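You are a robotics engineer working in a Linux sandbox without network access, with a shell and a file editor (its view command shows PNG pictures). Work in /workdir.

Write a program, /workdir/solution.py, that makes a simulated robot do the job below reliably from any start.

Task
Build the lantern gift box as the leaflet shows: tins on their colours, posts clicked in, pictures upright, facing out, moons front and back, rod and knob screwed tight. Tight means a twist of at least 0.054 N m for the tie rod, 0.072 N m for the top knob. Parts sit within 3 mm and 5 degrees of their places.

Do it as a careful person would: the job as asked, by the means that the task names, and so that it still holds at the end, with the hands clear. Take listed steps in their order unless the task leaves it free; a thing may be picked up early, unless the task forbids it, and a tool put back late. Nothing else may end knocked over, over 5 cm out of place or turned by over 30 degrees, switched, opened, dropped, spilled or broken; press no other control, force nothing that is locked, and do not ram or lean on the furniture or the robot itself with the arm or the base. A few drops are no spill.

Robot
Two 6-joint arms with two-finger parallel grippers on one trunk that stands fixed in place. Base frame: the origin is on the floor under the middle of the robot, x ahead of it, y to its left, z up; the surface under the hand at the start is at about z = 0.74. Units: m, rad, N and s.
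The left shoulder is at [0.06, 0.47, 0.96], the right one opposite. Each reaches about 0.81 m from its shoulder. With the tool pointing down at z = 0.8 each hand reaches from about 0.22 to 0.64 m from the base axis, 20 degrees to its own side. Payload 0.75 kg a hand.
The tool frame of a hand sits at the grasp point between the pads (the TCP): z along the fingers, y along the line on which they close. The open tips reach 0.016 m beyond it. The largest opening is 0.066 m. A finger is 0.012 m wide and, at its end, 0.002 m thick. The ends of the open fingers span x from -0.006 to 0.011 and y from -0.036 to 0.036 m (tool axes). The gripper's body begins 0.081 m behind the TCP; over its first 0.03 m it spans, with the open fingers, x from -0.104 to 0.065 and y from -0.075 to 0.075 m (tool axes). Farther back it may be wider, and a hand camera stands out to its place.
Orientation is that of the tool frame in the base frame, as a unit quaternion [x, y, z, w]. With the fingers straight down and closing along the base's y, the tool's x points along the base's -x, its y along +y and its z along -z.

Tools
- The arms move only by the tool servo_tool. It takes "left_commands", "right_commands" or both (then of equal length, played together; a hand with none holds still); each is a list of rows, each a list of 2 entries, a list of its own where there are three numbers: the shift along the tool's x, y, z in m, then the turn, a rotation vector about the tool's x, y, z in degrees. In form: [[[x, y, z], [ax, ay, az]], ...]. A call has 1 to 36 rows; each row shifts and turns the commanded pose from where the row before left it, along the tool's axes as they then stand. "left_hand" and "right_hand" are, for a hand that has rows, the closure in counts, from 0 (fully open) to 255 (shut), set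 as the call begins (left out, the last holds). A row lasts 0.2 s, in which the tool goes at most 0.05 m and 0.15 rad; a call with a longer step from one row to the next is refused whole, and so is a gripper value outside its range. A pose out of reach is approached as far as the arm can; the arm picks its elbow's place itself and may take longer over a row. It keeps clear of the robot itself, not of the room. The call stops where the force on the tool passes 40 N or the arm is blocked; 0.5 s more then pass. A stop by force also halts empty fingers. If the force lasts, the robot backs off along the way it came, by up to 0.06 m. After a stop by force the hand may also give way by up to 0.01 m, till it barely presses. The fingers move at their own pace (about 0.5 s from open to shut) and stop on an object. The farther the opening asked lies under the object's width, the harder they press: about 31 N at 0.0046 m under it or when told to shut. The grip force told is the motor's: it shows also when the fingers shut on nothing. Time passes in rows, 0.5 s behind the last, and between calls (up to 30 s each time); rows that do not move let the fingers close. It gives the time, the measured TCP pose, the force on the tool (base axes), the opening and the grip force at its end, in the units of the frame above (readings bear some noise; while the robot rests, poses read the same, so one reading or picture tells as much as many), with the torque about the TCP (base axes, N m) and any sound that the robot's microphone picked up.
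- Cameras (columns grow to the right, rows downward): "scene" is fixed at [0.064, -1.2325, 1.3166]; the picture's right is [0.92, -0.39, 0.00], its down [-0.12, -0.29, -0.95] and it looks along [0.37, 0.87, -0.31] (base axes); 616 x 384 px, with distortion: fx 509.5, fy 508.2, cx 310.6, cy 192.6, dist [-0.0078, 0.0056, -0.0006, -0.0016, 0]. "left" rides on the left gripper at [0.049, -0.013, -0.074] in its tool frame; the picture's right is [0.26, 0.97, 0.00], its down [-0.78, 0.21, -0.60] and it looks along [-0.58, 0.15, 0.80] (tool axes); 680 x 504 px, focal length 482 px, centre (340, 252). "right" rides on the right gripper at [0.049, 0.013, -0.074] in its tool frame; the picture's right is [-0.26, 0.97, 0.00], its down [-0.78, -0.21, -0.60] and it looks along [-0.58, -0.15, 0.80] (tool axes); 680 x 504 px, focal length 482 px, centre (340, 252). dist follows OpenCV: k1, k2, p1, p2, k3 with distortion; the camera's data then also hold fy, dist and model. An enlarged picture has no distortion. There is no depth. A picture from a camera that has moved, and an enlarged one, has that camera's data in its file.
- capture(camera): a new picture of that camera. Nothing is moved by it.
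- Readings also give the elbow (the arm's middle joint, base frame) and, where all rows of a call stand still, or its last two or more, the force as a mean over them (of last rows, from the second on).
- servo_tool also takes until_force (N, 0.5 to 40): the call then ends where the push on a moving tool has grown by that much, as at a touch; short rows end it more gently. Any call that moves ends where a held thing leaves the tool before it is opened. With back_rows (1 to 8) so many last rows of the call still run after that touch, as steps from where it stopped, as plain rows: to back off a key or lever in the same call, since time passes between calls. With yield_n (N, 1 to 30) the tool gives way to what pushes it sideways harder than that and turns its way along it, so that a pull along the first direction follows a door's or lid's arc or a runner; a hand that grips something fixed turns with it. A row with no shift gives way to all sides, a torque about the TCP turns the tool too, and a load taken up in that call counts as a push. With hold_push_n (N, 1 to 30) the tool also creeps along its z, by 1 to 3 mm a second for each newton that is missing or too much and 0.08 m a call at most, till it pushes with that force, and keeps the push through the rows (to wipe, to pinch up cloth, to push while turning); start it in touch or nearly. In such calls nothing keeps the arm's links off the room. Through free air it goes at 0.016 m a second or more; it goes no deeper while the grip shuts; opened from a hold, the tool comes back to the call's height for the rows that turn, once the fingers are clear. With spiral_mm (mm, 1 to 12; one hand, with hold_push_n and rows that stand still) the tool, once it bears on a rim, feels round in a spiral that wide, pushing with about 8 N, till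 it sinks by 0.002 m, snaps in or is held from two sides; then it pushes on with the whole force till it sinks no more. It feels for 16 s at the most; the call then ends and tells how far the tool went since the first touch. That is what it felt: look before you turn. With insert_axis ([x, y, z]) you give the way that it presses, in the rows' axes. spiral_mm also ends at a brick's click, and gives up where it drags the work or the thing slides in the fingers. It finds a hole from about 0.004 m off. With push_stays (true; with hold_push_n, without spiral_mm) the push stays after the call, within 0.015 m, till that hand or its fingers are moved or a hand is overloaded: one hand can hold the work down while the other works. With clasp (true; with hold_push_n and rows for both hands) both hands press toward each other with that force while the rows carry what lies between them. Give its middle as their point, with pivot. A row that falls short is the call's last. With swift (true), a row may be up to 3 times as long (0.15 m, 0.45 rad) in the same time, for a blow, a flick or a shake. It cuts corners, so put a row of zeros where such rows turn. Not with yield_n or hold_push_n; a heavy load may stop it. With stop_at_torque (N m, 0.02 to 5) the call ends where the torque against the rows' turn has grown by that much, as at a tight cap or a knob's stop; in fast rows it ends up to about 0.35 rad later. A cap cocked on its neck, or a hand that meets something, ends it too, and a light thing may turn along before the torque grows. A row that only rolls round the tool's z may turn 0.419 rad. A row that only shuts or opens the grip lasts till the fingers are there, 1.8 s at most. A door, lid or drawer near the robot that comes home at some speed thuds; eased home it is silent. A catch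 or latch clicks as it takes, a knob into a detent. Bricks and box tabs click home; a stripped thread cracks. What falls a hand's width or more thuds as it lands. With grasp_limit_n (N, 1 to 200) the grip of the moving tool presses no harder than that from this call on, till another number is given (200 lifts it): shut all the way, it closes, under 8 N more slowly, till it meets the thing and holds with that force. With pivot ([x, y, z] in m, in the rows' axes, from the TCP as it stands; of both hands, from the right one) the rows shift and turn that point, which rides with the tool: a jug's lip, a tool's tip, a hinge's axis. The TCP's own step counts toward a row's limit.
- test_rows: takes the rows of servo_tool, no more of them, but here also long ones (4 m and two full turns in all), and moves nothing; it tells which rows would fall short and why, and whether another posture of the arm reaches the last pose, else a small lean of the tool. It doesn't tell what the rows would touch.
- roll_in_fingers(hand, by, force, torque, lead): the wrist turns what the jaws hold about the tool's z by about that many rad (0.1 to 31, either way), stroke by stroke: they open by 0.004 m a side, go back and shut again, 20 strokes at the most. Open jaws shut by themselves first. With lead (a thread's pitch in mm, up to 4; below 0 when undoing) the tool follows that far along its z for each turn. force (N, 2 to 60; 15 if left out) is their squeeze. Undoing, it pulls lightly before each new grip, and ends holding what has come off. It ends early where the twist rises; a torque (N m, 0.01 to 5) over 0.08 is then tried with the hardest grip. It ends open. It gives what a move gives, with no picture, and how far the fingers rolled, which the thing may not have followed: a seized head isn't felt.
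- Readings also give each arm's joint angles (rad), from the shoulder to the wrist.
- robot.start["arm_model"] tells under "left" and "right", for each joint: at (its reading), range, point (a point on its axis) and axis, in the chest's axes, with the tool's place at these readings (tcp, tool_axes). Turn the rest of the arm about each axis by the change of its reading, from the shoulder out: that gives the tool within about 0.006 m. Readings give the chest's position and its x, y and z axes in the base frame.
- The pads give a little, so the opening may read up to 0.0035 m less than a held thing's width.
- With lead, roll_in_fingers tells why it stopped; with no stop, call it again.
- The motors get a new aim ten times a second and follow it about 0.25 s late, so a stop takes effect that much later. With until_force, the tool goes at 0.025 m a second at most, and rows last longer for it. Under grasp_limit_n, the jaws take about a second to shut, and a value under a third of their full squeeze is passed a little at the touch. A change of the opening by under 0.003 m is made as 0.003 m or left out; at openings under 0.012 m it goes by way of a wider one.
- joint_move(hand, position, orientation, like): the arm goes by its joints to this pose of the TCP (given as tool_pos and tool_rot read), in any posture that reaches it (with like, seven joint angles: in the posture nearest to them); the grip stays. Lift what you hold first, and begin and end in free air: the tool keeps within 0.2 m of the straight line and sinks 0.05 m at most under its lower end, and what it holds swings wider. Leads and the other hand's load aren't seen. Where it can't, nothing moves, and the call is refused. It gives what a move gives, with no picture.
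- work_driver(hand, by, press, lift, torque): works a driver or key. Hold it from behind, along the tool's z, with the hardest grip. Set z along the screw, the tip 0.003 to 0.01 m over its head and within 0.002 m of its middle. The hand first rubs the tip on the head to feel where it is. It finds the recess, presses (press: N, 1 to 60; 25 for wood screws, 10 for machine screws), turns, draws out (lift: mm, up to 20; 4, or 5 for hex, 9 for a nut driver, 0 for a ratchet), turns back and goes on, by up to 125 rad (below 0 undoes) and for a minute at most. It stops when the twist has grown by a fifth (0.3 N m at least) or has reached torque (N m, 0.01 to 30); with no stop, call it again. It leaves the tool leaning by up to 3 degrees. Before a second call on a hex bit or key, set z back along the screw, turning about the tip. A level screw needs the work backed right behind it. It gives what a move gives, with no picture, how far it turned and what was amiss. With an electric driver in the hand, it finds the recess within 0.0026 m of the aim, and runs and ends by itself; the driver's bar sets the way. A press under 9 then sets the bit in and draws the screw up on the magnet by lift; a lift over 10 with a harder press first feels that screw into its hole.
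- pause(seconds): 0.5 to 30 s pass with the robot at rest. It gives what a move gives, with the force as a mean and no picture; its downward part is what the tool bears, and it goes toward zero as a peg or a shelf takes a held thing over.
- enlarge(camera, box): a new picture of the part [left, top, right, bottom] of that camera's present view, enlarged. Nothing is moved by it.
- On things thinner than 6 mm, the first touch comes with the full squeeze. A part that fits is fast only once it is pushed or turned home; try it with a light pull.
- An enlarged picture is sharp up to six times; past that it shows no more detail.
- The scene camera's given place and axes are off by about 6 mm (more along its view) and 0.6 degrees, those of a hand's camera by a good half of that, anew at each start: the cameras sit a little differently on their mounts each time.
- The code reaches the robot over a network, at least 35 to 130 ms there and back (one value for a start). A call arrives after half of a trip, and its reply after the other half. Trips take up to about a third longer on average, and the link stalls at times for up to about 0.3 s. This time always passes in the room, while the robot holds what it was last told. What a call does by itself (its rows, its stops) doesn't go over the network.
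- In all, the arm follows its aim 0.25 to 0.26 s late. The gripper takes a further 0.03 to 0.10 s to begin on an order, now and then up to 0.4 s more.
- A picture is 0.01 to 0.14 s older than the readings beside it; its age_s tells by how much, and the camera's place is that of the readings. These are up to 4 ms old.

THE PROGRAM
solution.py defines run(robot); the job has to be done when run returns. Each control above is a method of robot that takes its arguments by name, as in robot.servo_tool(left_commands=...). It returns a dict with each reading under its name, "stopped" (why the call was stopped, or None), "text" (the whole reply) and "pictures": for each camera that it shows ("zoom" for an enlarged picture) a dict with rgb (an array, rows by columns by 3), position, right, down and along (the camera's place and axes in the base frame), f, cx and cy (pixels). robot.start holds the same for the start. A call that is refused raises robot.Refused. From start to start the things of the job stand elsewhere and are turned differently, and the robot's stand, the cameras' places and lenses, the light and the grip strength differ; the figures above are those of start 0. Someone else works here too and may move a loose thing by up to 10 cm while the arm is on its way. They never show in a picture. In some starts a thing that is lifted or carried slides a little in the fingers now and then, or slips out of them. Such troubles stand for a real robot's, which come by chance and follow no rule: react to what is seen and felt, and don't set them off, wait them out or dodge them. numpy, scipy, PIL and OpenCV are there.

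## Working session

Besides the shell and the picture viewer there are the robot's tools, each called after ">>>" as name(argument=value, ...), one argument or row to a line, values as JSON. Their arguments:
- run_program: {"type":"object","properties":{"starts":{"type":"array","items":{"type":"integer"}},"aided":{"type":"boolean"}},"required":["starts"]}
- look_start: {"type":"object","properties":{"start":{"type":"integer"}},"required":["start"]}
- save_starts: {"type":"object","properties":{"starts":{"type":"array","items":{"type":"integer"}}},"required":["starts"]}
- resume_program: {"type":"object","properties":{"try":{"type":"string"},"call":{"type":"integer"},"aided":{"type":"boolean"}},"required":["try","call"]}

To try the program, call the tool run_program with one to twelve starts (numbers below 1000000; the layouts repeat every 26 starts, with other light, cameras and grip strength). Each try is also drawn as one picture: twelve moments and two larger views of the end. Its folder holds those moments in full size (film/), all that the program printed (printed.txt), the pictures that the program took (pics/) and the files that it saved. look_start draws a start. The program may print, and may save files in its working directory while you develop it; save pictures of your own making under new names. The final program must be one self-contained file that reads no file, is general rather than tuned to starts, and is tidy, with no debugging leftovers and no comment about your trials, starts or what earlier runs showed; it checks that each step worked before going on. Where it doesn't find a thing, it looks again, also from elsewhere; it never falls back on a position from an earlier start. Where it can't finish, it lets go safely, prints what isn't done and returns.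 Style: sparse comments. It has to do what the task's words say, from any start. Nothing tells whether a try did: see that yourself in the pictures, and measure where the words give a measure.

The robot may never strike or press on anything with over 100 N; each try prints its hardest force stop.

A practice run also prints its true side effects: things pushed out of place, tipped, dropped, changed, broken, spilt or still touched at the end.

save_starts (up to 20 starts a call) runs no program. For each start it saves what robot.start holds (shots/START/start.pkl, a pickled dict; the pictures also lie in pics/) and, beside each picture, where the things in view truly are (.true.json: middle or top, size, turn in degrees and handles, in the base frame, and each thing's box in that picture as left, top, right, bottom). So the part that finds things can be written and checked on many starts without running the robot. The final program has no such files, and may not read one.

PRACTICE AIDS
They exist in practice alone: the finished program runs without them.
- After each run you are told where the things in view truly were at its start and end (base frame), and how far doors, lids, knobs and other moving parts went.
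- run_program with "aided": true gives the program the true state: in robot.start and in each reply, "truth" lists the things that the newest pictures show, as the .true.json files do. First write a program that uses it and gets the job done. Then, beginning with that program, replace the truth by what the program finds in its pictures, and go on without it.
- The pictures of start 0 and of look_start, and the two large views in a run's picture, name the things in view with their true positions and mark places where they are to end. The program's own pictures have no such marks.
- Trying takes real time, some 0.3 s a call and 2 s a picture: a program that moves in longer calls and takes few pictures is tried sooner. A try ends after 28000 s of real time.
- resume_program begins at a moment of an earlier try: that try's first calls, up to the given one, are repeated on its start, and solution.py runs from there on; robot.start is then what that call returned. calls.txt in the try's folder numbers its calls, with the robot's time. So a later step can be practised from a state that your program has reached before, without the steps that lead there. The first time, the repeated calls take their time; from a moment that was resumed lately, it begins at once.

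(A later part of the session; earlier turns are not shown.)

>>> run_program(
  starts=[103,104,105,106,107,108,109,110,111,112,113,114],
)

```text
start 103: the program ran to its end; ended at 1815 s after 935 calls; force stops 0; side effects: none; picture: runs/053_start103/film.png
truly, at the start (base frame, m): lantern base middle [0.621, -0.116, 0.76], turned -13.0 degrees; tea tin middle [0.456, 0.126, 0.799], turned -89.0 degrees; tea tin middle [0.454, 0.262, 0.799], turned -89.0 degrees; tea tin middle [0.456, 0.058, 0.799], turned -89.0 degrees; tea tin middle [0.455, 0.194, 0.799], turned -89.0 degrees; moon panel middle [0.61, 0.23, 0.815], turned -89.0 degrees; blossom panel middle [0.611, 0.094, 0.815], turned -89.0 degrees; moon panel middle [0.672, 0.231, 0.815], turned -89.0 degrees; blossom panel middle [0.674, 0.095, 0.815], turned -89.0 degrees; large roof middle [0.64, -0.345, 0.775], turned -90.0 degrees; small roof middle [0.43, -0.325, 0.766], turned 100.0 degrees; corner post middle [0.53, 0.213, 0.825], turned -89.0 degrees; corner post middle [0.53, 0.161, 0.825], turned -89.0 degrees; corner post middle [0.531, 0.109, 0.825], turned -89.0 degrees; corner post middle [0.531, 0.057, 0.825], turned -89.0 degrees; tie rod middle [0.529, 0.265, 0.852], turned -89.0 degrees
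truly, at the end (base frame, m): lantern base middle [0.285, 0.008, 0.76], turned -1.0 degrees; moon panel middle [0.283, -0.057, 0.836], turned -1.0 degrees; moon panel middle [0.285, 0.075, 0.836], turned 179.0 degrees; blossom panel middle [0.219, 0.01, 0.836], turned -91.0 degrees; large roof middle [0.284, 0.008, 0.92], turned -1.0 degrees; small roof middle [0.284, 0.008, 0.958], turned 179.0 degrees; corner post middle [0.217, -0.056, 0.83], turned 89.0 degrees; corner post middle [0.349, -0.059, 0.83], turned -90.0 degrees; corner post middle [0.22, 0.076, 0.83], turned -91.0 degrees; corner post middle [0.352, 0.073, 0.83], turned 179.0 degrees; top knob middle [0.285, 0.009, 0.994], turned 48.0 degrees; orange t-shirt middle [0.471, 0.618, 0.776], its own corners (two of the hem, then the upper outer ends) [[0.475, 0.539, 0.745], [0.467, 0.611, 0.745], [0.569, 0.667, 0.745], [0.394, 0.563, 0.745]], the middle of its top edge [0.493, 0.702, 0.749], 20% lying open; garment tub middle [0.48, 0.615, 0.782], turned 0.0 degrees; roof board middle [0.575, -0.345, 0.747], turned -90.0 degrees

start 104: the program ran to its end; ended at 1686 s after 912 calls; force stops 0; side effects: none; picture: runs/053_start104/film.png
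truly, at the start (base frame, m): lantern base middle [0.548, -0.011, 0.76], turned -102.0 degrees; tea tin middle [0.447, 0.213, 0.799], turned -90.0 degrees; tea tin middle [0.447, 0.349, 0.799], turned -90.0 degrees; tea tin middle [0.447, 0.145, 0.799], turned -90.0 degrees; tea tin middle [0.447, 0.281, 0.799], turned -90.0 degrees; moon panel middle [0.602, 0.316, 0.815], turned -90.0 degrees; blossom panel middle [0.602, 0.18, 0.815], turned -90.0 degrees; moon panel middle [0.665, 0.316, 0.815], turned -90.0 degrees; blossom panel middle [0.665, 0.18, 0.815], turned -90.0 degrees; large roof middle [0.635, -0.305, 0.775], turned -91.0 degrees; small roof middle [0.428, -0.205, 0.766], turned 127.0 degrees; corner post middle [0.522, 0.3, 0.825], turned -90.0 degrees; corner post middle [0.522, 0.248, 0.825], turned -90.0 degrees; corner post middle [0.522, 0.196, 0.825], turned -90.0 degrees; corner post middle [0.522, 0.144, 0.825], turned -90.0 degrees; tie rod middle [0.522, 0.352, 0.852], turned -90.0 degrees
truly, at the end (base frame, m): lantern base middle [0.281, 0.001, 0.76], turned -90.0 degrees; blossom panel middle [0.28, -0.066, 0.836], turned 0.0 degrees; blossom panel middle [0.28, 0.067, 0.836], turned -180.0 degrees; large roof middle [0.28, 0.0, 0.92], turned 0.0 degrees; small roof middle [0.28, 0.0, 0.958], turned 180.0 degrees; corner post middle [0.215, -0.065, 0.83], turned 90.0 degrees; corner post middle [0.347, -0.065, 0.83], turned 91.0 degrees; corner post middle [0.346, 0.067, 0.83], turned -90.0 degrees; top knob middle [0.281, 0.001, 0.994], turned -12.0 degrees; lantern parts stand middle [0.554, 0.252, 0.753], turned -88.0 degrees

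start 105: the program ran to its end; ended at 1776 s after 934 calls; force stops 0; side effects: none; picture: runs/053_start105/film.png
truly, at the start (base frame, m): lantern base middle [0.52, -0.028, 0.76], turned -99.0 degrees; tea tin middle [0.462, 0.219, 0.799], turned -88.0 degrees; tea tin middle [0.457, 0.355, 0.799], turned -88.0 degrees; tea tin middle [0.465, 0.151, 0.799], turned -88.0 degrees; tea tin middle [0.46, 0.287, 0.799], turned -88.0 degrees; moon panel middle [0.613, 0.327, 0.815], turned -88.0 degrees; blossom panel middle [0.619, 0.192, 0.815], turned -88.0 degrees; moon panel middle [0.676, 0.33, 0.815], turned -88.0 degrees; blossom panel middle [0.681, 0.194, 0.815], turned -88.0 degrees; large roof middle [0.624, -0.258, 0.775], turned -91.0 degrees; small roof middle [0.454, -0.204, 0.766], turned -7.0 degrees; corner post middle [0.534, 0.308, 0.825], turned -88.0 degrees; corner post middle [0.536, 0.256, 0.825], turned -88.0 degrees; corner post middle [0.538, 0.204, 0.825], turned -88.0 degrees; corner post middle [0.54, 0.152, 0.825], turned -88.0 degrees; tie rod middle [0.532, 0.36, 0.852], turned -88.0 degrees
truly, at the end (base frame, m): lantern base middle [0.279, 0.003, 0.76], turned -90.0 degrees; blossom panel middle [0.279, -0.063, 0.836], turned 0.0 degrees; blossom panel middle [0.279, 0.069, 0.836], turned -180.0 degrees; large roof middle [0.279, 0.003, 0.92], turned 0.0 degrees; small roof middle [0.278, 0.003, 0.958], turned 90.0 degrees; corner post middle [0.213, -0.064, 0.83], turned 90.0 degrees; corner post middle [0.345, -0.063, 0.83], turned -90.0 degrees; corner post middle [0.345, 0.069, 0.83], turned -90.0 degrees; top knob middle [0.279, 0.003, 0.994], turned 8.0 degrees; lantern parts stand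 middle [0.562, 0.259, 0.753], turned -87.0 degrees; roof board middle [0.558, -0.257, 0.747], turned -91.0 degrees

start 106: the program ran to its end; ended at 1834 s after 1004 calls; force stops 0; side effects: none; picture: runs/053_start106/film.png
truly, at the start (base frame, m): lantern base middle [0.49, -0.017, 0.76], turned 10.0 degrees; tea tin middle [0.465, 0.228, 0.799], turned -85.0 degrees; tea tin middle [0.452, 0.364, 0.799], turned -85.0 degrees; tea tin middle [0.471, 0.161, 0.799], turned -85.0 degrees; tea tin middle [0.458, 0.296, 0.799], turned -85.0 degrees; moon panel middle [0.609, 0.344, 0.815], turned -85.0 degrees; blossom panel middle [0.622, 0.209, 0.815], turned -85.0 degrees; moon panel middle [0.672, 0.35, 0.815], turned -85.0 degrees; blossom panel middle [0.685, 0.215, 0.815], turned -85.0 degrees; large roof middle [0.64, -0.245, 0.775], turned -90.0 degrees; small roof middle [0.448, -0.253, 0.766], turned 6.0 degrees; corner post middle [0.531, 0.321, 0.825], turned -85.0 degrees; corner post middle [0.536, 0.269, 0.825], turned -85.0 degrees; corner post middle [0.541, 0.217, 0.825], turned -85.0 degrees; corner post middle [0.546, 0.166, 0.825], turned -85.0 degrees; tie rod middle [0.526, 0.373, 0.852], turned -85.0 degrees
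truly, at the end (base frame, m): lantern base middle [0.276, 0.003, 0.76], turned -1.0 degrees; moon panel middle [0.275, -0.063, 0.836], turned -1.0 degrees; moon panel middle [0.277, 0.068, 0.836], turned 179.0 degrees; large roof middle [0.275, 0.003, 0.92], turned 0.0 degrees; small roof middle [0.275, 0.002, 0.958], turned 90.0 degrees; corner post middle [0.209, -0.063, 0.83], turned 89.0 degrees; corner post middle [0.341, -0.064, 0.83], turned -91.0 degrees; corner post middle [0.342, 0.068, 0.83], turned -90.0 degrees; top knob middle [0.276, 0.002, 0.994], turned 93.0 degrees; lantern parts stand middle [0.562, 0.271, 0.753], turned -85.0 degrees

start 107: the program ran to its end; ended at 1715 s after 923 calls; force stops 0; side effects: none; picture: runs/053_start107/film.png
truly, at the start (base frame, m): lantern base middle [0.481, -0.016, 0.76], turned 88.0 degrees; tea tin middle [0.452, 0.211, 0.799], turned -90.0 degrees; tea tin middle [0.453, 0.347, 0.799], turned -90.0 degrees; tea tin middle [0.452, 0.143, 0.799], turned -90.0 degrees; tea tin middle [0.452, 0.279, 0.799], turned -90.0 degrees; moon panel middle [0.608, 0.312, 0.815], turned -90.0 degrees; blossom panel middle [0.607, 0.176, 0.815], turned -90.0 degrees; moon panel middle [0.67, 0.312, 0.815], turned -90.0 degrees; blossom panel middle [0.67, 0.176, 0.815], turned -90.0 degrees; large roof middle [0.63, -0.24, 0.775], turned -89.0 degrees; small roof middle [0.459, -0.203, 0.766], turned -89.0 degrees; corner post middle [0.528, 0.296, 0.825], turned -90.0 degrees; corner post middle [0.527, 0.244, 0.825], turned -90.0 degrees; corner post middle [0.527, 0.192, 0.825], turned -90.0 degrees; corner post middle [0.527, 0.14, 0.825], turned -90.0 degrees; tie rod middle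 [0.528, 0.348, 0.852], turned -90.0 degrees
truly, at the end (base frame, m): lantern base middle [0.288, 0.003, 0.76], turned 90.0 degrees; blossom panel middle [0.287, -0.062, 0.836], turned 0.0 degrees; blossom panel middle [0.288, 0.07, 0.836], turned 180.0 degrees; large roof middle [0.287, 0.003, 0.92], turned 0.0 degrees; small roof middle [0.287, 0.003, 0.958], turned 0.0 degrees; corner post middle [0.221, -0.062, 0.83], turned 90.0 degrees; corner post middle [0.353, -0.063, 0.83], turned 90.0 degrees; corner post middle [0.354, 0.069, 0.83], turned -90.0 degrees; top knob middle [0.288, 0.003, 0.994], turned 18.0 degrees; lantern parts stand middle [0.558, 0.245, 0.753], turned -90.0 degrees

start 108: the program ran to its end; ended at 1789 s after 894 calls; force stops 0; side effects: none; picture: runs/053_start108/film.png
truly, at the start (base frame, m): lantern base middle [0.49, -0.005, 0.76], turned -169.0 degrees; tea tin middle [0.445, 0.22, 0.799], turned -87.0 degrees; tea tin middle [0.438, 0.355, 0.799], turned -87.0 degrees; tea tin middle [0.449, 0.152, 0.799], turned -87.0 degrees; tea tin middle [0.442, 0.287, 0.799], turned -87.0 degrees; moon panel middle [0.594, 0.33, 0.815], turned -87.0 degrees; blossom panel middle [0.602, 0.195, 0.815], turned -87.0 degrees; moon panel middle [0.657, 0.334, 0.815], turned -87.0 degrees; blossom panel middle [0.665, 0.198, 0.815], turned -87.0 degrees; large roof middle [0.632, -0.247, 0.775], turned -91.0 degrees; small roof middle [0.444, -0.188, 0.766], turned -79.0 degrees; corner post middle [0.515, 0.31, 0.825], turned -87.0 degrees; corner post middle [0.518, 0.258, 0.825], turned -87.0 degrees; corner post middle [0.521, 0.206, 0.825], turned -87.0 degrees; corner post middle [0.524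, 0.154, 0.825], turned -87.0 degrees; tie rod middle [0.512, 0.362, 0.852], turned -87.0 degrees
truly, at the end (base frame, m): lantern base middle [0.279, 0.004, 0.76], turned 179.0 degrees; moon panel middle [0.279, -0.061, 0.836], turned -1.0 degrees; moon panel middle [0.281, 0.071, 0.836], turned 179.0 degrees; large roof middle [0.279, 0.005, 0.92], turned -1.0 degrees; small roof middle [0.279, 0.005, 0.958], turned -1.0 degrees; corner post middle [0.212, -0.06, 0.83], turned 89.0 degrees; corner post middle [0.344, -0.063, 0.83], turned -91.0 degrees; corner post middle [0.214, 0.072, 0.83], turned -91.0 degrees; top knob middle [0.279, 0.005, 0.994], turned 33.0 degrees; lantern parts stand middle [0.544, 0.254, 0.753], turned -80.0 degrees

start 109: the program ran to its end; ended at 1750 s after 915 calls; force stops 0; side effects: none; picture: runs/053_start109/film.png
truly, at the start (base frame, m): lantern base middle [0.53, 0.003, 0.76], turned -87.0 degrees; tea tin middle [0.443, 0.215, 0.799], turned -89.0 degrees; tea tin middle [0.441, 0.351, 0.799], turned -89.0 degrees; tea tin middle [0.444, 0.147, 0.799], turned -89.0 degrees; tea tin middle [0.442, 0.283, 0.799], turned -89.0 degrees; moon panel middle [0.597, 0.319, 0.815], turned -89.0 degrees; blossom panel middle [0.599, 0.183, 0.815], turned -89.0 degrees; moon panel middle [0.659, 0.32, 0.815], turned -89.0 degrees; blossom panel middle [0.661, 0.184, 0.815], turned -89.0 degrees; large roof middle [0.629, -0.247, 0.775], turned -89.0 degrees; small roof middle [0.446, -0.189, 0.766], turned 146.0 degrees; corner post middle [0.517, 0.302, 0.825], turned -89.0 degrees; corner post middle [0.518, 0.25, 0.825], turned -89.0 degrees; corner post middle [0.518, 0.198, 0.825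], turned -89.0 degrees; corner post middle [0.519, 0.146, 0.825], turned -89.0 degrees; tie rod middle [0.516, 0.354, 0.852], turned -89.0 degrees
truly, at the end (base frame, m): lantern base middle [0.278, 0.0, 0.76], turned -91.0 degrees; blossom panel middle [0.279, 0.065, 0.836], turned 179.0 degrees; large roof middle [0.277, 0.0, 0.92], turned -1.0 degrees; small roof middle [0.278, 0.0, 0.958], turned 179.0 degrees; corner post middle [0.211, -0.065, 0.83], turned 89.0 degrees; corner post middle [0.212, 0.067, 0.83], turned -90.0 degrees; corner post middle [0.344, 0.065, 0.83], turned -90.0 degrees; top knob middle [0.278, 0.0, 0.994], turned 71.0 degrees; lantern parts stand middle [0.538, 0.247, 0.753], turned -82.0 degrees

start 110: the program ran to its end; ended at 1593 s after 854 calls; force stops 0; side effects: none; picture: runs/053_start110/film.png
truly, at the start (base frame, m): lantern base middle [0.529, -0.109, 0.76], turned -172.0 degrees; tea tin middle [0.462, 0.115, 0.799], turned -87.0 degrees; tea tin middle [0.456, 0.251, 0.799], turned -87.0 degrees; tea tin middle [0.465, 0.048, 0.799], turned -87.0 degrees; tea tin middle [0.459, 0.183, 0.799], turned -87.0 degrees; moon panel middle [0.612, 0.224, 0.815], turned -87.0 degrees; blossom panel middle [0.618, 0.089, 0.815], turned -87.0 degrees; moon panel middle [0.675, 0.227, 0.815], turned -87.0 degrees; blossom panel middle [0.681, 0.091, 0.815], turned -87.0 degrees; large roof middle [0.64, -0.345, 0.775], turned -90.0 degrees; small roof middle [0.438, -0.314, 0.766], turned 117.0 degrees; corner post middle [0.533, 0.205, 0.825], turned -87.0 degrees; corner post middle [0.535, 0.153, 0.825], turned -87.0 degrees; corner post middle [0.538, 0.101, 0.825], turned -87.0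 degrees; corner post middle [0.54, 0.049, 0.825], turned -87.0 degrees; tie rod middle [0.531, 0.257, 0.852], turned -87.0 degrees
truly, at the end (base frame, m): lantern base middle [0.279, 0.001, 0.76], turned 180.0 degrees; moon panel middle [0.279, -0.065, 0.836], turned 0.0 degrees; moon panel middle [0.28, 0.068, 0.836], turned 180.0 degrees; blossom panel middle [0.213, 0.001, 0.836], turned -90.0 degrees; large roof middle [0.278, 0.001, 0.92], turned 0.0 degrees; small roof middle [0.278, 0.001, 0.958], turned 180.0 degrees; corner post middle [0.213, -0.065, 0.83], turned -90.0 degrees; corner post middle [0.345, -0.065, 0.83], turned -91.0 degrees; corner post middle [0.213, 0.067, 0.83], turned 180.0 degrees; corner post middle [0.345, 0.067, 0.83], turned 178.0 degrees; top knob middle [0.279, 0.001, 0.994], turned 59.0 degrees; orange t-shirt middle [0.471, 0.618, 0.776], its own corners (two of the hem, then the upper outer ends) [[0.475, 0.539, 0.745], [0.467, 0.611, 0.745], [0.569, 0.667, 0.745], [0.394, 0.563, 0.745]], the middle of its top edge [0.493, 0.702, 0.749], 20% lying open; garment tub middle [0.48, 0.615, 0.782], turned 0.0 degrees; roof board middle [0.575, -0.345, 0.747], turned -90.0 degrees

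start 111: the program ran to its end; ended at 1841 s after 958 calls; force stops 0; side effects: none; picture: runs/053_start111/film.png
truly, at the start (base frame, m): lantern base middle [0.556, -0.121, 0.76], turned -3.0 degrees; tea tin middle [0.451, 0.116, 0.799], turned -87.0 degrees; tea tin middle [0.444, 0.252, 0.799], turned -87.0 degrees; tea tin middle [0.454, 0.048, 0.799], turned -87.0 degrees; tea tin middle [0.447, 0.184, 0.799], turned -87.0 degrees; moon panel middle [0.601, 0.225, 0.815], turned -87.0 degrees; blossom panel middle [0.607, 0.089, 0.815], turned -87.0 degrees; moon panel middle [0.663, 0.228, 0.815], turned -87.0 degrees; blossom panel middle [0.67, 0.092, 0.815], turned -87.0 degrees; large roof middle [0.624, -0.365, 0.775], turned -84.0 degrees; small roof middle [0.451, -0.34, 0.766], turned -84.0 degrees; corner post middle [0.521, 0.205, 0.825], turned -87.0 degrees; corner post middle [0.524, 0.153, 0.825], turned -87.0 degrees; corner post middle [0.526, 0.101, 0.825], turned -87.0 degrees; corner post middle [0.529, 0.049, 0.825], turned -87.0 degrees; tie rod middle [0.519, 0.257, 0.852], turned -87.0 degrees
truly, at the end (base frame, m): lantern base middle [0.283, -0.002, 0.76], turned -1.0 degrees; moon panel middle [0.282, -0.069, 0.836], turned -1.0 degrees; moon panel middle [0.285, 0.064, 0.836], turned 179.0 degrees; blossom panel middle [0.217, -0.001, 0.836], turned -91.0 degrees; large roof middle [0.284, -0.003, 0.92], turned -1.0 degrees; small roof middle [0.283, -0.002, 0.958], turned -2.0 degrees; corner post middle [0.216, -0.067, 0.83], turned 89.0 degrees; corner post middle [0.348, -0.07, 0.83], turned -90.0 degrees; corner post middle [0.218, 0.065, 0.83], turned -91.0 degrees; corner post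 middle [0.35, 0.062, 0.83], turned 179.0 degrees; top knob middle [0.283, -0.002, 0.994], turned 175.0 degrees; orange t-shirt middle [0.471, 0.618, 0.776], its own corners (two of the hem, then the upper outer ends) [[0.475, 0.539, 0.745], [0.467, 0.611, 0.745], [0.569, 0.667, 0.745], [0.394, 0.563, 0.745]], the middle of its top edge [0.493, 0.702, 0.749], 20% lying open; roof board middle [0.559, -0.372, 0.747], turned -84.0 degrees; garment tub middle [0.48, 0.615, 0.782], turned 0.0 degrees

start 112: the program ran to its end; ended at 1824 s after 982 calls; force stops 0; side effects: none; picture: runs/053_start112/film.png
truly, at the start (base frame, m): lantern base middle [0.543, -0.003, 0.76], turned -96.0 degrees; tea tin middle [0.449, 0.223, 0.799], turned -92.0 degrees; tea tin middle [0.454, 0.359, 0.799], turned -92.0 degrees; tea tin middle [0.446, 0.155, 0.799], turned -92.0 degrees; tea tin middle [0.451, 0.291, 0.799], turned -92.0 degrees; moon panel middle [0.608, 0.319, 0.815], turned -92.0 degrees; blossom panel middle [0.602, 0.183, 0.815], turned -92.0 degrees; moon panel middle [0.67, 0.316, 0.815], turned -92.0 degrees; blossom panel middle [0.665, 0.18, 0.815], turned -92.0 degrees; large roof middle [0.62, -0.26, 0.775], turned -100.0 degrees; small roof middle [0.46, -0.19, 0.766], turned -100.0 degrees; corner post middle [0.527, 0.306, 0.825], turned -92.0 degrees; corner post middle [0.525, 0.254, 0.825], turned -92.0 degrees; corner post middle [0.523, 0.202, 0.825], turned -92.0 degrees; corner post middle [0.521, 0.15, 0.825], turned -92.0 degrees; tie rod middle [0.529, 0.358, 0.852], turned -92.0 degrees
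truly, at the end (base frame, m): lantern base middle [0.279, 0.008, 0.76], turned -89.0 degrees; blossom panel middle [0.281, -0.058, 0.836], turned 1.0 degrees; moon panel middle [0.214, 0.007, 0.836], turned -89.0 degrees; blossom panel middle [0.279, 0.074, 0.836], turned -179.0 degrees; large roof middle [0.278, 0.008, 0.92], turned 1.0 degrees; small roof middle [0.278, 0.009, 0.958], turned -89.0 degrees; corner post middle [0.214, -0.059, 0.83], turned 92.0 degrees; corner post middle [0.346, -0.057, 0.83], turned -89.0 degrees; corner post middle [0.212, 0.073, 0.83], turned -89.0 degrees; corner post middle [0.344, 0.075, 0.83], turned -89.0 degrees; top knob middle [0.279, 0.008, 0.994], turned 111.0 degrees; lantern parts stand middle [0.552, 0.255, 0.753], turned -91.0 degrees; roof board middle [0.556, -0.249, 0.747], turned -100.0 degrees

start 113: the program ran to its end; ended at 1595 s after 859 calls; force stops 0; side effects: none; picture: runs/053_start113/film.png
truly, at the start (base frame, m): lantern base middle [0.516, -0.007, 0.76], turned -91.0 degrees; tea tin middle [0.441, 0.211, 0.799], turned -92.0 degrees; tea tin middle [0.445, 0.347, 0.799], turned -92.0 degrees; tea tin middle [0.44, 0.143, 0.799], turned -92.0 degrees; tea tin middle [0.443, 0.279, 0.799], turned -92.0 degrees; moon panel middle [0.599, 0.309, 0.815], turned -92.0 degrees; blossom panel middle [0.595, 0.173, 0.815], turned -92.0 degrees; moon panel middle [0.662, 0.307, 0.815], turned -92.0 degrees; blossom panel middle [0.658, 0.171, 0.815], turned -92.0 degrees; large roof middle [0.637, -0.246, 0.775], turned -91.0 degrees; small roof middle [0.422, -0.196, 0.766], turned -167.0 degrees; corner post middle [0.519, 0.295, 0.825], turned -92.0 degrees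; corner post middle [0.517, 0.243, 0.825], turned -92.0 degrees; corner post middle [0.516, 0.191, 0.825], turned -92.0 degrees; corner post middle [0.514, 0.139, 0.825], turned -92.0 degrees; tie rod middle [0.52, 0.347, 0.852], turned -92.0 degrees
truly, at the end (base frame, m): lantern base middle [0.286, -0.001, 0.76], turned -91.0 degrees; moon panel middle [0.22, 0.001, 0.836], turned -92.0 degrees; blossom panel middle [0.288, 0.065, 0.836], turned 179.0 degrees; large roof middle [0.286, -0.002, 0.92], turned -1.0 degrees; small roof middle [0.286, -0.002, 0.958], turned -91.0 degrees; corner post middle [0.219, -0.066, 0.83], turned 88.0 degrees; corner post middle [0.222, 0.066, 0.83], turned -92.0 degrees; corner post middle [0.354, 0.063, 0.83], turned -91.0 degrees; top knob middle [0.286, -0.001, 0.994], turned 4.0 degrees; lantern parts stand middle [0.538, 0.235, 0.753], turned -83.0 degrees

start 114: the program ran to its end; ended at 1967 s after 1033 calls; force stops 0; side effects: none; picture: runs/053_start114/film.png
truly, at the start (base frame, m): lantern base middle [0.533, 0.0, 0.76], turned 88.0 degrees; tea tin middle [0.455, 0.226, 0.799], turned -90.0 degrees; tea tin middle [0.455, 0.362, 0.799], turned -90.0 degrees; tea tin middle [0.455, 0.158, 0.799], turned -90.0 degrees; tea tin middle [0.455, 0.294, 0.799], turned -90.0 degrees; moon panel middle [0.61, 0.328, 0.815], turned -90.0 degrees; blossom panel middle [0.61, 0.192, 0.815], turned -90.0 degrees; moon panel middle [0.673, 0.328, 0.815], turned -90.0 degrees; blossom panel middle [0.673, 0.192, 0.815], turned -90.0 degrees; large roof middle [0.64, -0.245, 0.775], turned -90.0 degrees; small roof middle [0.428, -0.168, 0.766], turned 96.0 degrees; corner post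 middle [0.53, 0.312, 0.825], turned -90.0 degrees; corner post middle [0.53, 0.26, 0.825], turned -90.0 degrees; corner post middle [0.53, 0.208, 0.825], turned -90.0 degrees; corner post middle [0.53, 0.156, 0.825], turned -90.0 degrees; tie rod middle [0.53, 0.364, 0.852], turned -90.0 degrees
truly, at the end (base frame, m): lantern base middle [0.278, 0.002, 0.76], turned 90.0 degrees; blossom panel middle [0.278, -0.064, 0.836], turned 0.0 degrees; blossom panel middle [0.278, 0.068, 0.836], turned -180.0 degrees; large roof middle [0.278, 0.002, 0.92], turned 0.0 degrees; small roof middle [0.278, 0.002, 0.958], turned -179.0 degrees; corner post middle [0.212, -0.064, 0.83], turned 91.0 degrees; corner post middle [0.344, -0.064, 0.83], turned 91.0 degrees; corner post middle [0.343, 0.068, 0.83], turned -90.0 degrees; top knob middle [0.277, 0.002, 0.994], turned -24.0 degrees; lantern parts stand middle [0.559, 0.262, 0.753], turned -90.0 degrees
```

```bash
cd /workdir && cp solution.py tmp/sol_053.py && rm -rf tmp/src_053 && cp -r src tmp/src_053 && for d in runs/053_start*; do echo "== $d"; tail -n 3 $d/printed.txt; grep RETRY $d/log.txt | cut -c1-200; done; ls runs/053_start103
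```

```text
== runs/053_start103
== runs/053_start104
[158] RETRY a tin doesn't sink into its well ['place_tin:1989']
== runs/053_start105
[488] RETRY a panel doesn't find its grooves ['place_panel:2177', 'slot_panel:2146']
== runs/053_start106
[273] RETRY the post doesn't go in ['place_post:2002', 'lead_in:1974']
== runs/053_start107
[721] RETRY the knob isn't where it was ['place_knob:2250', 'stand_knob:2237', 'take:1853', 'grasp:1834', 'confirm:1552']
[751] RETRY the knob isn't where it was ['place_knob:2252']
== runs/053_start108
[557] RETRY the panel has slid in the fingers ['place_panel:2177', 'slot_panel:2141', 'mind:1877']
== runs/053_start109
== runs/053_start110
== runs/053_start111
[24] RETRY the base isn't where it was ['survey_base:1484', 'calibrate:1448']
[116] RETRY the tin has slid in the fingers ['place_tin:1984', 'lead_in:1956', 'mind:1877']
== runs/053_start112
[387] RETRY the rod has slid in the fingers ['place_rod:2107', 'seek:2048', 'mind:1877']
== runs/053_start113
== runs/053_start114
[404] RETRY the rod has slid in the fingers ['place_rod:2107', 'seek:2040', 'mind:1877']
calls.txt
film
film.png
log.txt
pics
printed.txt
s0003_1_sight.jpg
s0005_2_sight.jpg
s0007_3_sight.jpg
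s0009_4_sight.jpg
s0011_5_sight.jpg
s0016_6_sight.jpg
s0018_7_sight.jpg
s0020_8_sight.jpg
s0022_9_sight.jpg
s0024_10_sight.jpg
s0028_11_sight.jpg
s0030_12_sight.jpg
s0035_13_roof.jpg
s0035_14_roof.jpg
s0035_15_roof.jpg
s0035_16_roof.jpg
s0038_17_take.jpg
s0052_18_sight.jpg
s0054_19_sight.jpg
s0057_20_sight.jpg
s0059_21_sight.jpg
s0063_22_take.jpg
s0081_23_sight.jpg
s0083_24_sight.jpg
s0086_25_sight.jpg
s0088_26_sight.jpg
s0091_27_take.jpg
s0100_28_watch.jpg
s0100_29_watch.jpg
s0110_30_watch.jpg
s0110_31_watch.jpg
s0114_32_seated.jpg
s0117_33_take.jpg
s0129_34_watch.jpg
s0129_35_watch.jpg
s0139_36_watch.jpg
s0139_37_watch.jpg
s0143_38_seated.jpg
s0146_39_take.jpg
s0156_40_watch.jpg
s0156_41_watch.jpg
s0163_42_watch.jpg
s0163_43_watch.jpg
s0167_44_seated.jpg
s0170_45_take.jpg
s0181_46_watch.jpg
s0181_47_watch.jpg
s0191_48_watch.jpg
s0191_49_watch.jpg
s0195_50_seated.jpg
s0199_51_take.jpg
s0210_52_watch.jpg
s0210_53_watch.jpg
s0224_54_seated.jpg
s0227_55_take.jpg
s0237_56_watch.jpg
s0237_57_watch.jpg
s0251_58_seated.jpg
s0254_59_take.jpg
s0267_60_watch.jpg
s0267_61_watch.jpg
s0280_62_seated.jpg
s0283_63_take.jpg
s0294_64_watch.jpg
s0294_65_watch.jpg
s0309_66_watch.jpg
s0309_67_watch.jpg
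s0323_68_seated.jpg
s0326_69_take.jpg
s0339_70_watch.jpg
s0339_71_watch.jpg
s0345_72_watch.jpg
s0345_73_watch.jpg
s0355_74_watch.jpg
s0355_75_watch.jpg
s0451_76_seated.jpg
s0454_77_take.jpg
s0475_78_watch.jpg
s0475_79_watch.jpg
s0481_80_watch.jpg
s0481_81_watch.jpg
s0490_82_watch.jpg
s0490_83_watch.jpg
s0494_84_seated.jpg
s0497_85_take.jpg
s0518_86_watch.jpg
s0518_87_watch.jpg
s0529_88_watch.jpg
s0529_89_watch.jpg
s0533_90_watch.jpg
s0533_91_watch.jpg
s0542_92_watch.jpg
s0542_93_watch.jpg
s0551_94_watch.jpg
s0551_95_watch.jpg
s0555_96_seated.jpg
s0559_97_take.jpg
s0573_98_sight.jpg
s0576_99_take.jpg
s0597_100_watch.jpg
s0597_101_watch.jpg
s0605_102_watch.jpg
s0605_103_watch.jpg
s0614_104_watch.jpg
s0614_105_watch.jpg
s0618_106_seated.jpg
s0621_107_take.jpg
s0641_108_watch.jpg
s0641_109_watch.jpg
s0651_110_watch.jpg
s0651_111_watch.jpg
s0660_112_watch.jpg
s0660_113_watch.jpg
s0664_114_seated.jpg
s0668_115_roof.jpg
s0668_116_roof.jpg
s0671_117_take.jpg
s0684_118_watch.jpg
s0684_119_watch.jpg
s0696_120_watch.jpg
s0696_121_watch.jpg
s0700_122_watch.jpg
s0700_123_watch.jpg
s0704_124_seated.jpg
s0708_125_roof.jpg
s0708_126_roof.jpg
s0711_127_take.jpg
s0719_128_watch.jpg
s0719_129_watch.jpg
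s0728_130_watch.jpg
s0728_131_watch.jpg
s0732_132_watch.jpg
s0732_133_watch.jpg
s0736_134_seated.jpg
s0744_135_knob.jpg
s0744_136_knob.jpg
s0747_137_take.jpg
s0765_138_knob.jpg
s0765_139_knob.jpg
s0768_140_take.jpg
s0778_141_watch.jpg
s0778_142_watch.jpg
s0786_143_watch.jpg
s0786_144_watch.jpg
s0911_145_seated.jpg
s0915_146_take.jpg
s0929_147_sight.jpg
solution.py
step1.pkl
step10.pkl
step11.pkl
step12.pkl
step13.pkl
step14.pkl
step15.pkl
step16.pkl
step17.pkl
step18.pkl
step19.pkl
step2.pkl
step20.pkl
step21.pkl
step3.pkl
step4.pkl
step5.pkl
step6.pkl
step7.pkl
step8.pkl
step9.pkl
trace.pkl
```

```bash
cd /workdir && cat src/h_run.py && cat src/f_find.py
```

```text
class Lantern(Job):
    done = 0

    def steps(self):
        step = functools.partial
        return [("finding the rack", self.survey_rack), ("finding the base", self.survey_base),
                ("finding the roofs", step(self.find_roofs, self.roofs)), ("the base", self.place_base),
                *[(f"the {colour} tin", step(self.place_tin, i)) for i, colour in enumerate(COLOURS)],
                *[(f"post {i + 1}", step(self.place_post, i)) for i in range(4)],
                ("the tie rod", self.place_rod),
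                *[(f"panel {n + 1}", step(self.place_panel, i)) for n, i in enumerate((1, 0, 3, 2))],
                ("the large roof", step(self.place_roof, self.roofs[0], LARGE_ROOF, 130)),
                ("the small roof", step(self.place_roof, self.roofs[1], SMALL_ROOF, 174)),
                ("the top knob", self.place_knob), ("putting the rack back", self.return_rack)]

    def recover(self):
        """Gets the hands clear and finds what has gone astray."""
        for arm in self.arms:
            arm.ease()
            if arm.load is None and arm.opening < 0.05:
                arm.grip(arm.opening + 0.016)
            self.back_off(arm)
        while self.astray:
            body = self.astray[-1]
            if body in (self.base, self.rack):
                self.relocate(body)
            else:
                self.find_part(body)
            self.astray.remove(body)

    def persist(self, step):
        """Tries a step till it works, looking from other places each time; gives the last trouble if it never does."""
        self.stray, self.astray, last = 0.0, [], None
        for attempt in range(8):
            try:
                if attempt:
                    self.stray = self.dice.uniform(-18, 18) if attempt > 1 else 0.0
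                    self.recover()
                if self.done > 3:
                    self.place_base(0.018)
                step()
                return None
            except Exception as trouble:
                last = trouble
                note("RETRY", trouble if isinstance(trouble, Trouble) else "CRASH " + repr(trouble), [f"{f.name}:{f.lineno}" for f in __import__("traceback").extract_tb(trouble.__traceback__)][1:])  #dbg
                if isinstance(trouble, Missing) and trouble.body not in self.astray:
                    self.astray.append(trouble.body)
        return last

    def let_go(self, arm):
        """Puts what the hand holds back where it came from, and clears the hand."""
        self.astray = []
        self.recover()
        if arm.load is not None:
            part = arm.load
            self.put_down(arm, part, part.origin if part.slot is None else self.rack.pose @ part.slot)
            self.recover()
        self.rest(arm)

    def build(self):
        steps = self.steps()
        while self.done < len(steps):
            note("STEP", self.done, steps[self.done][0])  #dbg
            trouble = self.persist(steps[self.done][1])
            if trouble:
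                print(f"Stopped because {trouble}. Not done: {', '.join(name for name, _ in steps[self.done:])}.")
                break
            self.done += 1
            save(self, f"step{self.done}")  #dbg
        for arm in self.arms:
            try:
                self.let_go(arm)
            except Exception as trouble:
                print(f"The {arm.side} hand isn't parked because {trouble}.")


def run(robot):
    Lantern(robot).build()
# ---------------------------------------------------------------- finding the kit

RACK_REGION = ((0.42, 0.66), (0.05, 0.38))
BASE_REGION = ((0.38, 0.70), (-0.22, 0.10))
TRAY_REGION = ((0.26, 0.72), (-0.60, -0.08))
COLOURS = ("orange", "green", "purple", "white")


def middle_of(region, height=0.03):
    return np.r_[np.mean(region, 1), TABLE + height]


def around(point, reach):
    return [(x - reach, x + reach) for x in point[:2]]


class Kit(Cell):
    """Knows the parts, and finds them on the table."""

    def __init__(self, robot):
        super().__init__(robot)

        def stock(name, shape, width, slots):
            return [Part(name, shape, width, slot, self.rack) for slot in slots]
        self.base, self.rack = Body("base", base_shape()), Body("rack", rack_shape())
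        self.tins, self.posts = stock("tin", tin_shape(), 40, TIN_SLOTS), stock("post", post_shape(), 18, POST_SLOTS)
        self.panels, (self.rod,) = stock("panel", panel_shape(), 2, PANEL_SLOTS), stock("rod", rod_shape(), 12, [ROD_SLOT])
        self.roofs = [Part(name, roof_shape(*size), 2 * size[3]) for name, size in (("large roof", LARGE_ROOF), ("small roof", SMALL_ROOF))]
        self.knob = Part("knob", knob_shape(), 29)
        self.wells = self.front = self.moons = self.rack_home = None

    def discover(self, arm, body, yaws, region, hidden=()):
        """Finds the base or the rack anew, which needs no calibrated arm."""
        self.calibration.forget(body)
        self.rest(arm.mate)
        before, middle, targets = body.T, middle_of(region, 0.05), self.family(body, ["panel"])
        stances = [level(0, 0, body.place[2], yaw * DEG) for yaw in yaws]
        scene = [other for other in self.scene if other not in hidden]

        def guesses(view):
            yield from self.candidates([view], body, scene, stances, region, 0.006)
            for reach in (40, 120):
                body.T = before
                Loose(body, 1, 1).hunt([view], targets, scene, (reach, reach, 0), (0, 0, 18), 12)
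                yield body.T
        for azimuth in arm.heading(middle) - arm.sign * np.array([0, 25, -25, 45]):
            view = self.look(arm, middle, azimuth + np.array([0, 15, -15, 35, -35]), (0.42, 0.37, 0.3), (0, 10, 20), [*hidden, *self.family(body)])
            if not self.calibration.knows(arm):
                self.measure_mount(arm, [view])
            for body.T in guesses(view):
                if self.sight(arm, view, body, targets, 46, 0.55, hidden):
                    self.calibration.solve()
                    return view
            body.T = before
        raise Missing(body, "is nowhere to be seen")

    def relocate(self, body):
        """Finds the base or the rack near where it was, turned much the same way."""
        arm = self.left if body is self.rack or self.right.load is not None else self.right
        self.discover(arm, body, yaw_of(body.T) / DEG + np.arange(-30, 31, 5), around(body.place, 0.14))

    def calibrate(self, arm, body, targets, focus, looks, least):
        """Sights a landmark from several sides; returns the views in which it was found."""
        views, failed = [], False
        for azimuths, distance, tilts in looks:
            try:
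                view = self.look(arm, apply(body.T, focus), azimuths, (distance, distance + 0.05, distance + 0.12), tilts)
            except NoView:
                continue
            if self.sight(arm, view, body, targets, 60):
                self.calibration.solve()
                views.append(view)
            elif failed:
                raise Missing(body)
            else:
                failed = True
        if len(views) < least:
            raise Missing(body, "isn't clearly seen")
        return views

    def survey_rack(self):
        arm, rack, views = self.left, self.rack, []
        targets = [rack, self.rod] + self.tins + self.posts + self.panels[:2]
        if not self.calibration.knows(arm):
            unknown = Body("unknown", Shape().box((380, 0, 740), (750, 520, 970)))
            rack.T, self.things = level(*middle_of(RACK_REGION, 0)), [unknown] + targets + self.panels[2:]
            views.append(self.discover(arm, rack, range(-21, 22, 3), RACK_REGION, [unknown]))
        self.things = targets + self.panels[2:]
        looks = [((-85, -70), 0.33, (10,)), ((-40,), 0.3, (30, 20)), ((15, 0), 0.36, (25, 10)), ((-25,), 0.33, (0,))]
        views += self.calibrate(arm, rack, targets, (-0.02, 0, 0.08), looks, 3)
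        self.measure_mount(arm, views)
        self.calibration.solve()
        patch = np.array(square(8, TIN_HEIGHT) + [p for z in (35, 50, 74) for p in square(14.4, z) + ring(20.4, z, 2)[1::2]]) * MM
        self.tins = [self.tins[i] for i in self.sort_colours(arm, rack, [apply(tin.pose, patch) for tin in self.tins])]
        face = np.array([(-1.6, y, z) for y in (-45, -35, 35, 45) for z in (70, 90, 105, 115)]) * MM
        for (blue,) in self.tally(arm, rack, ["blue"], [apply(panel.pose, face) for panel in self.panels]):
            if np.diff(np.sort(blue))[1] > 0.25:
                self.moons = [self.panels[i] for i in np.argsort(blue)[2:]]
                for panel in self.panels:
                    panel.shape = panel_shape("moon" if panel in self.moons else "blossoms")
                return

    def survey_base(self):
        arm, base, views = self.right, self.base, []
        if not self.calibration.knows(arm):
            base.T, self.things = level(*middle_of(BASE_REGION, FEET)), self.family(self.rack) + [base]
            views.append(self.discover(arm, base, range(0, 90, 5), BASE_REGION))
        self.rest(self.left)
        looks = [((100, 85), 0.3, (10, 20)), ((-5, 10), 0.3, (20, 10)), ((50,), 0.24, (35, 25)), ((45,), 0.28, (0, 10))]
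        views += self.calibrate(arm, base, [base], EZ * DECK * MM, looks, 3)
        self.measure_mount(arm, views)
        self.calibration.solve()
        self.orient_base()
        self.rest(arm)
        self.calibrate(self.left, base, [base], EZ * DECK * MM, [((-70, -55, -45), 0.32, (15, 25, 35)), ((-95, -85, -60), 0.34, (25, 35, 15, 45))], 1)
        self.rest(self.left)

    def orient_base(self):
        """Finds each colour's well. The front, with the label, is the side of the orange and the green one."""
        wells = np.array(square(WELL, DECK - WELL_DEPTH)) * MM
        floors = [apply(self.base.pose, well + np.array(square(3, WELL_DEPTH + 0.5)) * MM) for well in wells]
        self.wells = wells[self.sort_colours(self.right, self.base, floors)]
        self.front = unit((self.wells[0] + self.wells[1]) * [1, 1, 0])
        if norm(self.front) < 0.5:
            raise Missing(self.base, "isn't coloured as in the leaflet")

    def tally(self, arm, body, colours, patches):
        """The share of each colour in each patch of points on a body, from ever more views."""
        shares, counts, points = np.zeros((len(colours), len(patches))), np.zeros(len(patches)), np.vstack(patches)
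        for n, turn in enumerate((0, 15, -15, 40, -40)):
            azimuths = arm.heading(points.mean(0)) + turn + np.array([0, 10, -10])
            view = self.look(arm, points, azimuths, (0.3, 0.35, 0.26)) if n else arm.capture()
            for i, P in enumerate(patches):
                P = P[view.clear(P, self.scene, margin=0.0)]
                if len(P):
                    counts[i] += len(P)
                    shares[:, i] += [view.shows(colour, P).sum() for colour in colours]
            if counts.min() >= 3:
                note("   tally", colours, (shares / counts).round(2).tolist(), counts)  #dbg
                yield shares / counts
        raise Missing(body, "doesn't show its colours")

    def sort_colours(self, arm, body, patches):
        """Which of four patches has each of the tins' colours."""
        for shares in self.tally(arm, body, COLOURS[:3], patches):
            scores = sorted((shares[range(3), order[:3]].sum(), order) for order in itertools.permutations(range(4)))
            if scores[-1][0] - scores[-2][0] > 0.25:
                return list(scores[-1][1])

    def follow_rack(self, view):
        """The rack is light and shifts a little whenever something is drawn from it."""
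        rack, before, targets = self.rack, self.rack.T, self.family(self.rack, ["panel"])
        self.calibration.forget(rack)
        loose = Loose(rack, (2, 2, 0.3), (0.05, 0.05, 1))
        starts = [before] + loose.guesses([view], targets, self.scene, (9, 9, 0), (0, 0, 3))
        hits, share = best_fit([view], targets, [loose], self.scene, starts).support()
        note("   rack", hits, round(share, 2), untwist(inv(before) @ rack.T) / spread(1, 1))  #dbg
        rack.T = level(*rack.place[:2], before[2, 3], yaw_of(rack.T)) if hits > 60 and share > 0.45 else before

    def confirm(self, arm, part):
        """Makes sure that a thing is within a few millimetres of where it is thought to be, and measures it anew if it is loose."""
        view, before, stocked = arm.capture(), part.T, part.parent is self.rack
        if stocked:
            self.follow_rack(view)
        middle = frame(part.shape.ball[0], part.pose[:3, :3].T)
        if stocked and part.name == "panel":
            Loose(part, 1, 1).hunt([view], [part], self.scene, (0, 5, 0), (0, 6, 0), 8)
        else:
            Loose(part, 1, 1, middle).hunt([view], [part], self.scene, (6, 6, 0), 0, 4)
        fit = Fit([view], [part], [Loose(part, (2, 2, 0.7), (0.5, 0.5, 1.5 if part.pose[2, 2] > 0.9 else 5), middle)], self.scene, (10, 6, 3, 2))
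        hits, share = fit.support()
        note("   confirm", part.name, fit.support(), untwist(inv(before) @ part.T) / spread(1, 1))  #dbg
        snap(view, self.family(self.rack) if stocked else [part], self.scene, "take")  #dbg
        found = hits > 25 and share > (0.35 if part.parent else 0.5)
        if not found or part.parent or part in (self.base, self.rack):
            part.T = before
        if not found:
            raise Missing(part)

    def seated(self, arm, part):
        """Whether the part shows in its place on the base."""
        view, box = arm.capture(), [body for body in self.family(self.base, ("tin", "panel")) if body is not part]
        loose = [Loose(part, 1, 1), Loose(self.base, (2, 2, 0.5), (0.1, 0.1, 1))]
        fit = Fit([view], [part] + box, loose, self.scene, (8, 5, 3, 2))
        (hits, share), offset = fit.support([part]), loose[0].offset
        note("   seated", part.name, (hits, round(share, 2)), offset / spread(1, 1), loose[1].offset / spread(1, 1))  #dbg
        snap(view, [part] + box, self.scene, "seated")  #dbg
        fit.undo()
        return hits > 15 and share > 0.35 and norm(offset[:3]) < 0.003

    def glance(self, arm, part, turn=0):
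        points = apply(part.pose, part.shape.skin[::max(1, len(part.shape.skin) // 40)])
        self.rest(arm.mate)
        azimuths = arm.heading(part.place) + turn + np.array([0, 20, -20, 40, -40, 60, -60])
        self.travel(arm, self.viewpoint(arm, points, azimuths, (0.26, 0.32), (15, 30, 5), [part]), still=4)

    def find_part(self, part):
        """Looks for a part in its place on the base, in its slot, and on the table."""
        arm = self.left if part.slot is not None else self.right
        arm.grip(0.066)
        if part.goal is not None and norm((self.base.pose @ part.goal)[:2, 3] - part.place[:2]) < 0.04:
            part.parent, part.T = self.base, part.goal
            for turn in (-30, 30):
                self.glance(arm, part, turn)
                if self.seated(arm, part):
                    return
        if part.slot is not None:
            part.parent, part.T = self.rack, part.slot
            self.relocate(self.rack)
            self.glance(arm, part)
            self.confirm(arm, part)
        elif part is self.knob:
            self.find_knob()
        else:
            self.find_roofs([part])

    def tray_views(self):
        """Ever more views of the table on the right, to begin with two."""
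        views = []
        for azimuth, point in ((20, (0.54, -0.28)), (-10, (0.5, -0.36)), (50, (0.46, -0.22)), (-30, (0.42, -0.46)), (10, (0.56, -0.46)), (60, (0.34, -0.3))):
            views.append(self.look(self.right, (*point, TABLE), (azimuth, azimuth + 15, azimuth - 15), (0.42, 0.36), keep=True))
            if len(views) > 1:
                yield views

    def find_roofs(self, roofs):
        self.things = [body for body in self.things if body not in roofs]
        stances = [level(0, 0, TABLE + TRAY_TOP * MM, yaw * DEG) for yaw in range(0, 90, 5)]
        for views in self.tray_views():
            for roof in [roof for roof in roofs if roof not in self.things]:
                scene, roof.parent = [roof, self.room] + self.things, None
                for roof.T in self.candidates(views, roof, scene, stances, TRAY_REGION, 0.006):
                    Loose(roof, 1, 1).hunt(views, [roof], scene, (15, 15, 0), (0, 0, 9))
                    fit = Fit(views, [roof], [Loose(roof, (4, 4, 6), (1, 1, 3))], scene, (12, 8, 5, 3, 2))
                    note("   roof", roof.name, fit.support(), roof.place, yaw_of(roof.T) / DEG, rotvec(roof.T)[:2] / DEG)  #dbg
                    for view in views: snap(view, [roof], scene, "roof")  #dbg
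                    if fit.support()[0] > 100 and fit.support()[1] > 0.55:
                        self.things.append(roof)
                        break
            if all(roof in self.things for roof in roofs):
                return
        raise Trouble("a roof is nowhere to be seen")

    def find_knob(self):
        knob, stances = self.knob, self.knob_stances(60)
        self.things = [body for body in self.things if body is not knob]
        knob.parent = None
        for views in self.tray_views():
            for T in self.candidates(views, knob, [self.room] + self.things, stances, TRAY_REGION, 0.005, 2):
                if self.study_knob(apply(T, KNOB_MIDDLE)):
                    return
        raise Trouble("the knob is nowhere to be seen")

    @staticmethod
    def knob_stances(step):
        lying = [rot(EZ * yaw * DEG) @ rot(EY * np.pi / 2) for yaw in range(0, 360, step)]
        return [frame(EZ * (TABLE + 0.02) - R @ KNOB_MIDDLE, R) for R in [np.eye(3)] + lying]

    def study_knob(self, point):
        """Finds out from close by whether the knob stands or lies there, and how."""
        arm, knob = self.right, self.knob
        views = [self.look(arm, point, arm.heading(point) + side * np.array([35, 20, 50]), (0.2, 0.24), (10, 20, 0), keep=True) for side in (-1, 1)]
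        fits, scene = [], [knob, self.room] + self.things
        for T in self.candidates(views, knob, scene, self.knob_stances(60), around(point, 0.015), 0.002, 1):
            for stance in self.knob_stances(30):
                knob.T = shifted(stance, apply(T, KNOB_MIDDLE) * [1, 1, 0])
                fit = Fit(views, [knob], [Loose(knob, 6, (15, 15, 0.01), frame(KNOB_MIDDLE))], scene, (16, 12, 8, 5, 3, 2))
                fits.append((*fit.support(), knob.T))
        hits, share, knob.T = max(fits, key=lambda fit: fit[0] * fit[1], default=(0, 0, knob.T))
        note("   knob", hits, share, apply(knob.T, KNOB_MIDDLE), knob.T[:3, 2], sorted(f[0] for f in fits)[::-1])  #dbg
        for view in views: snap(view, [knob], scene, "knob")  #dbg
        if hits > 40 and share > 0.5:
            self.things = [body for body in self.things if body is not knob] + [knob]
            return True
        return False
```

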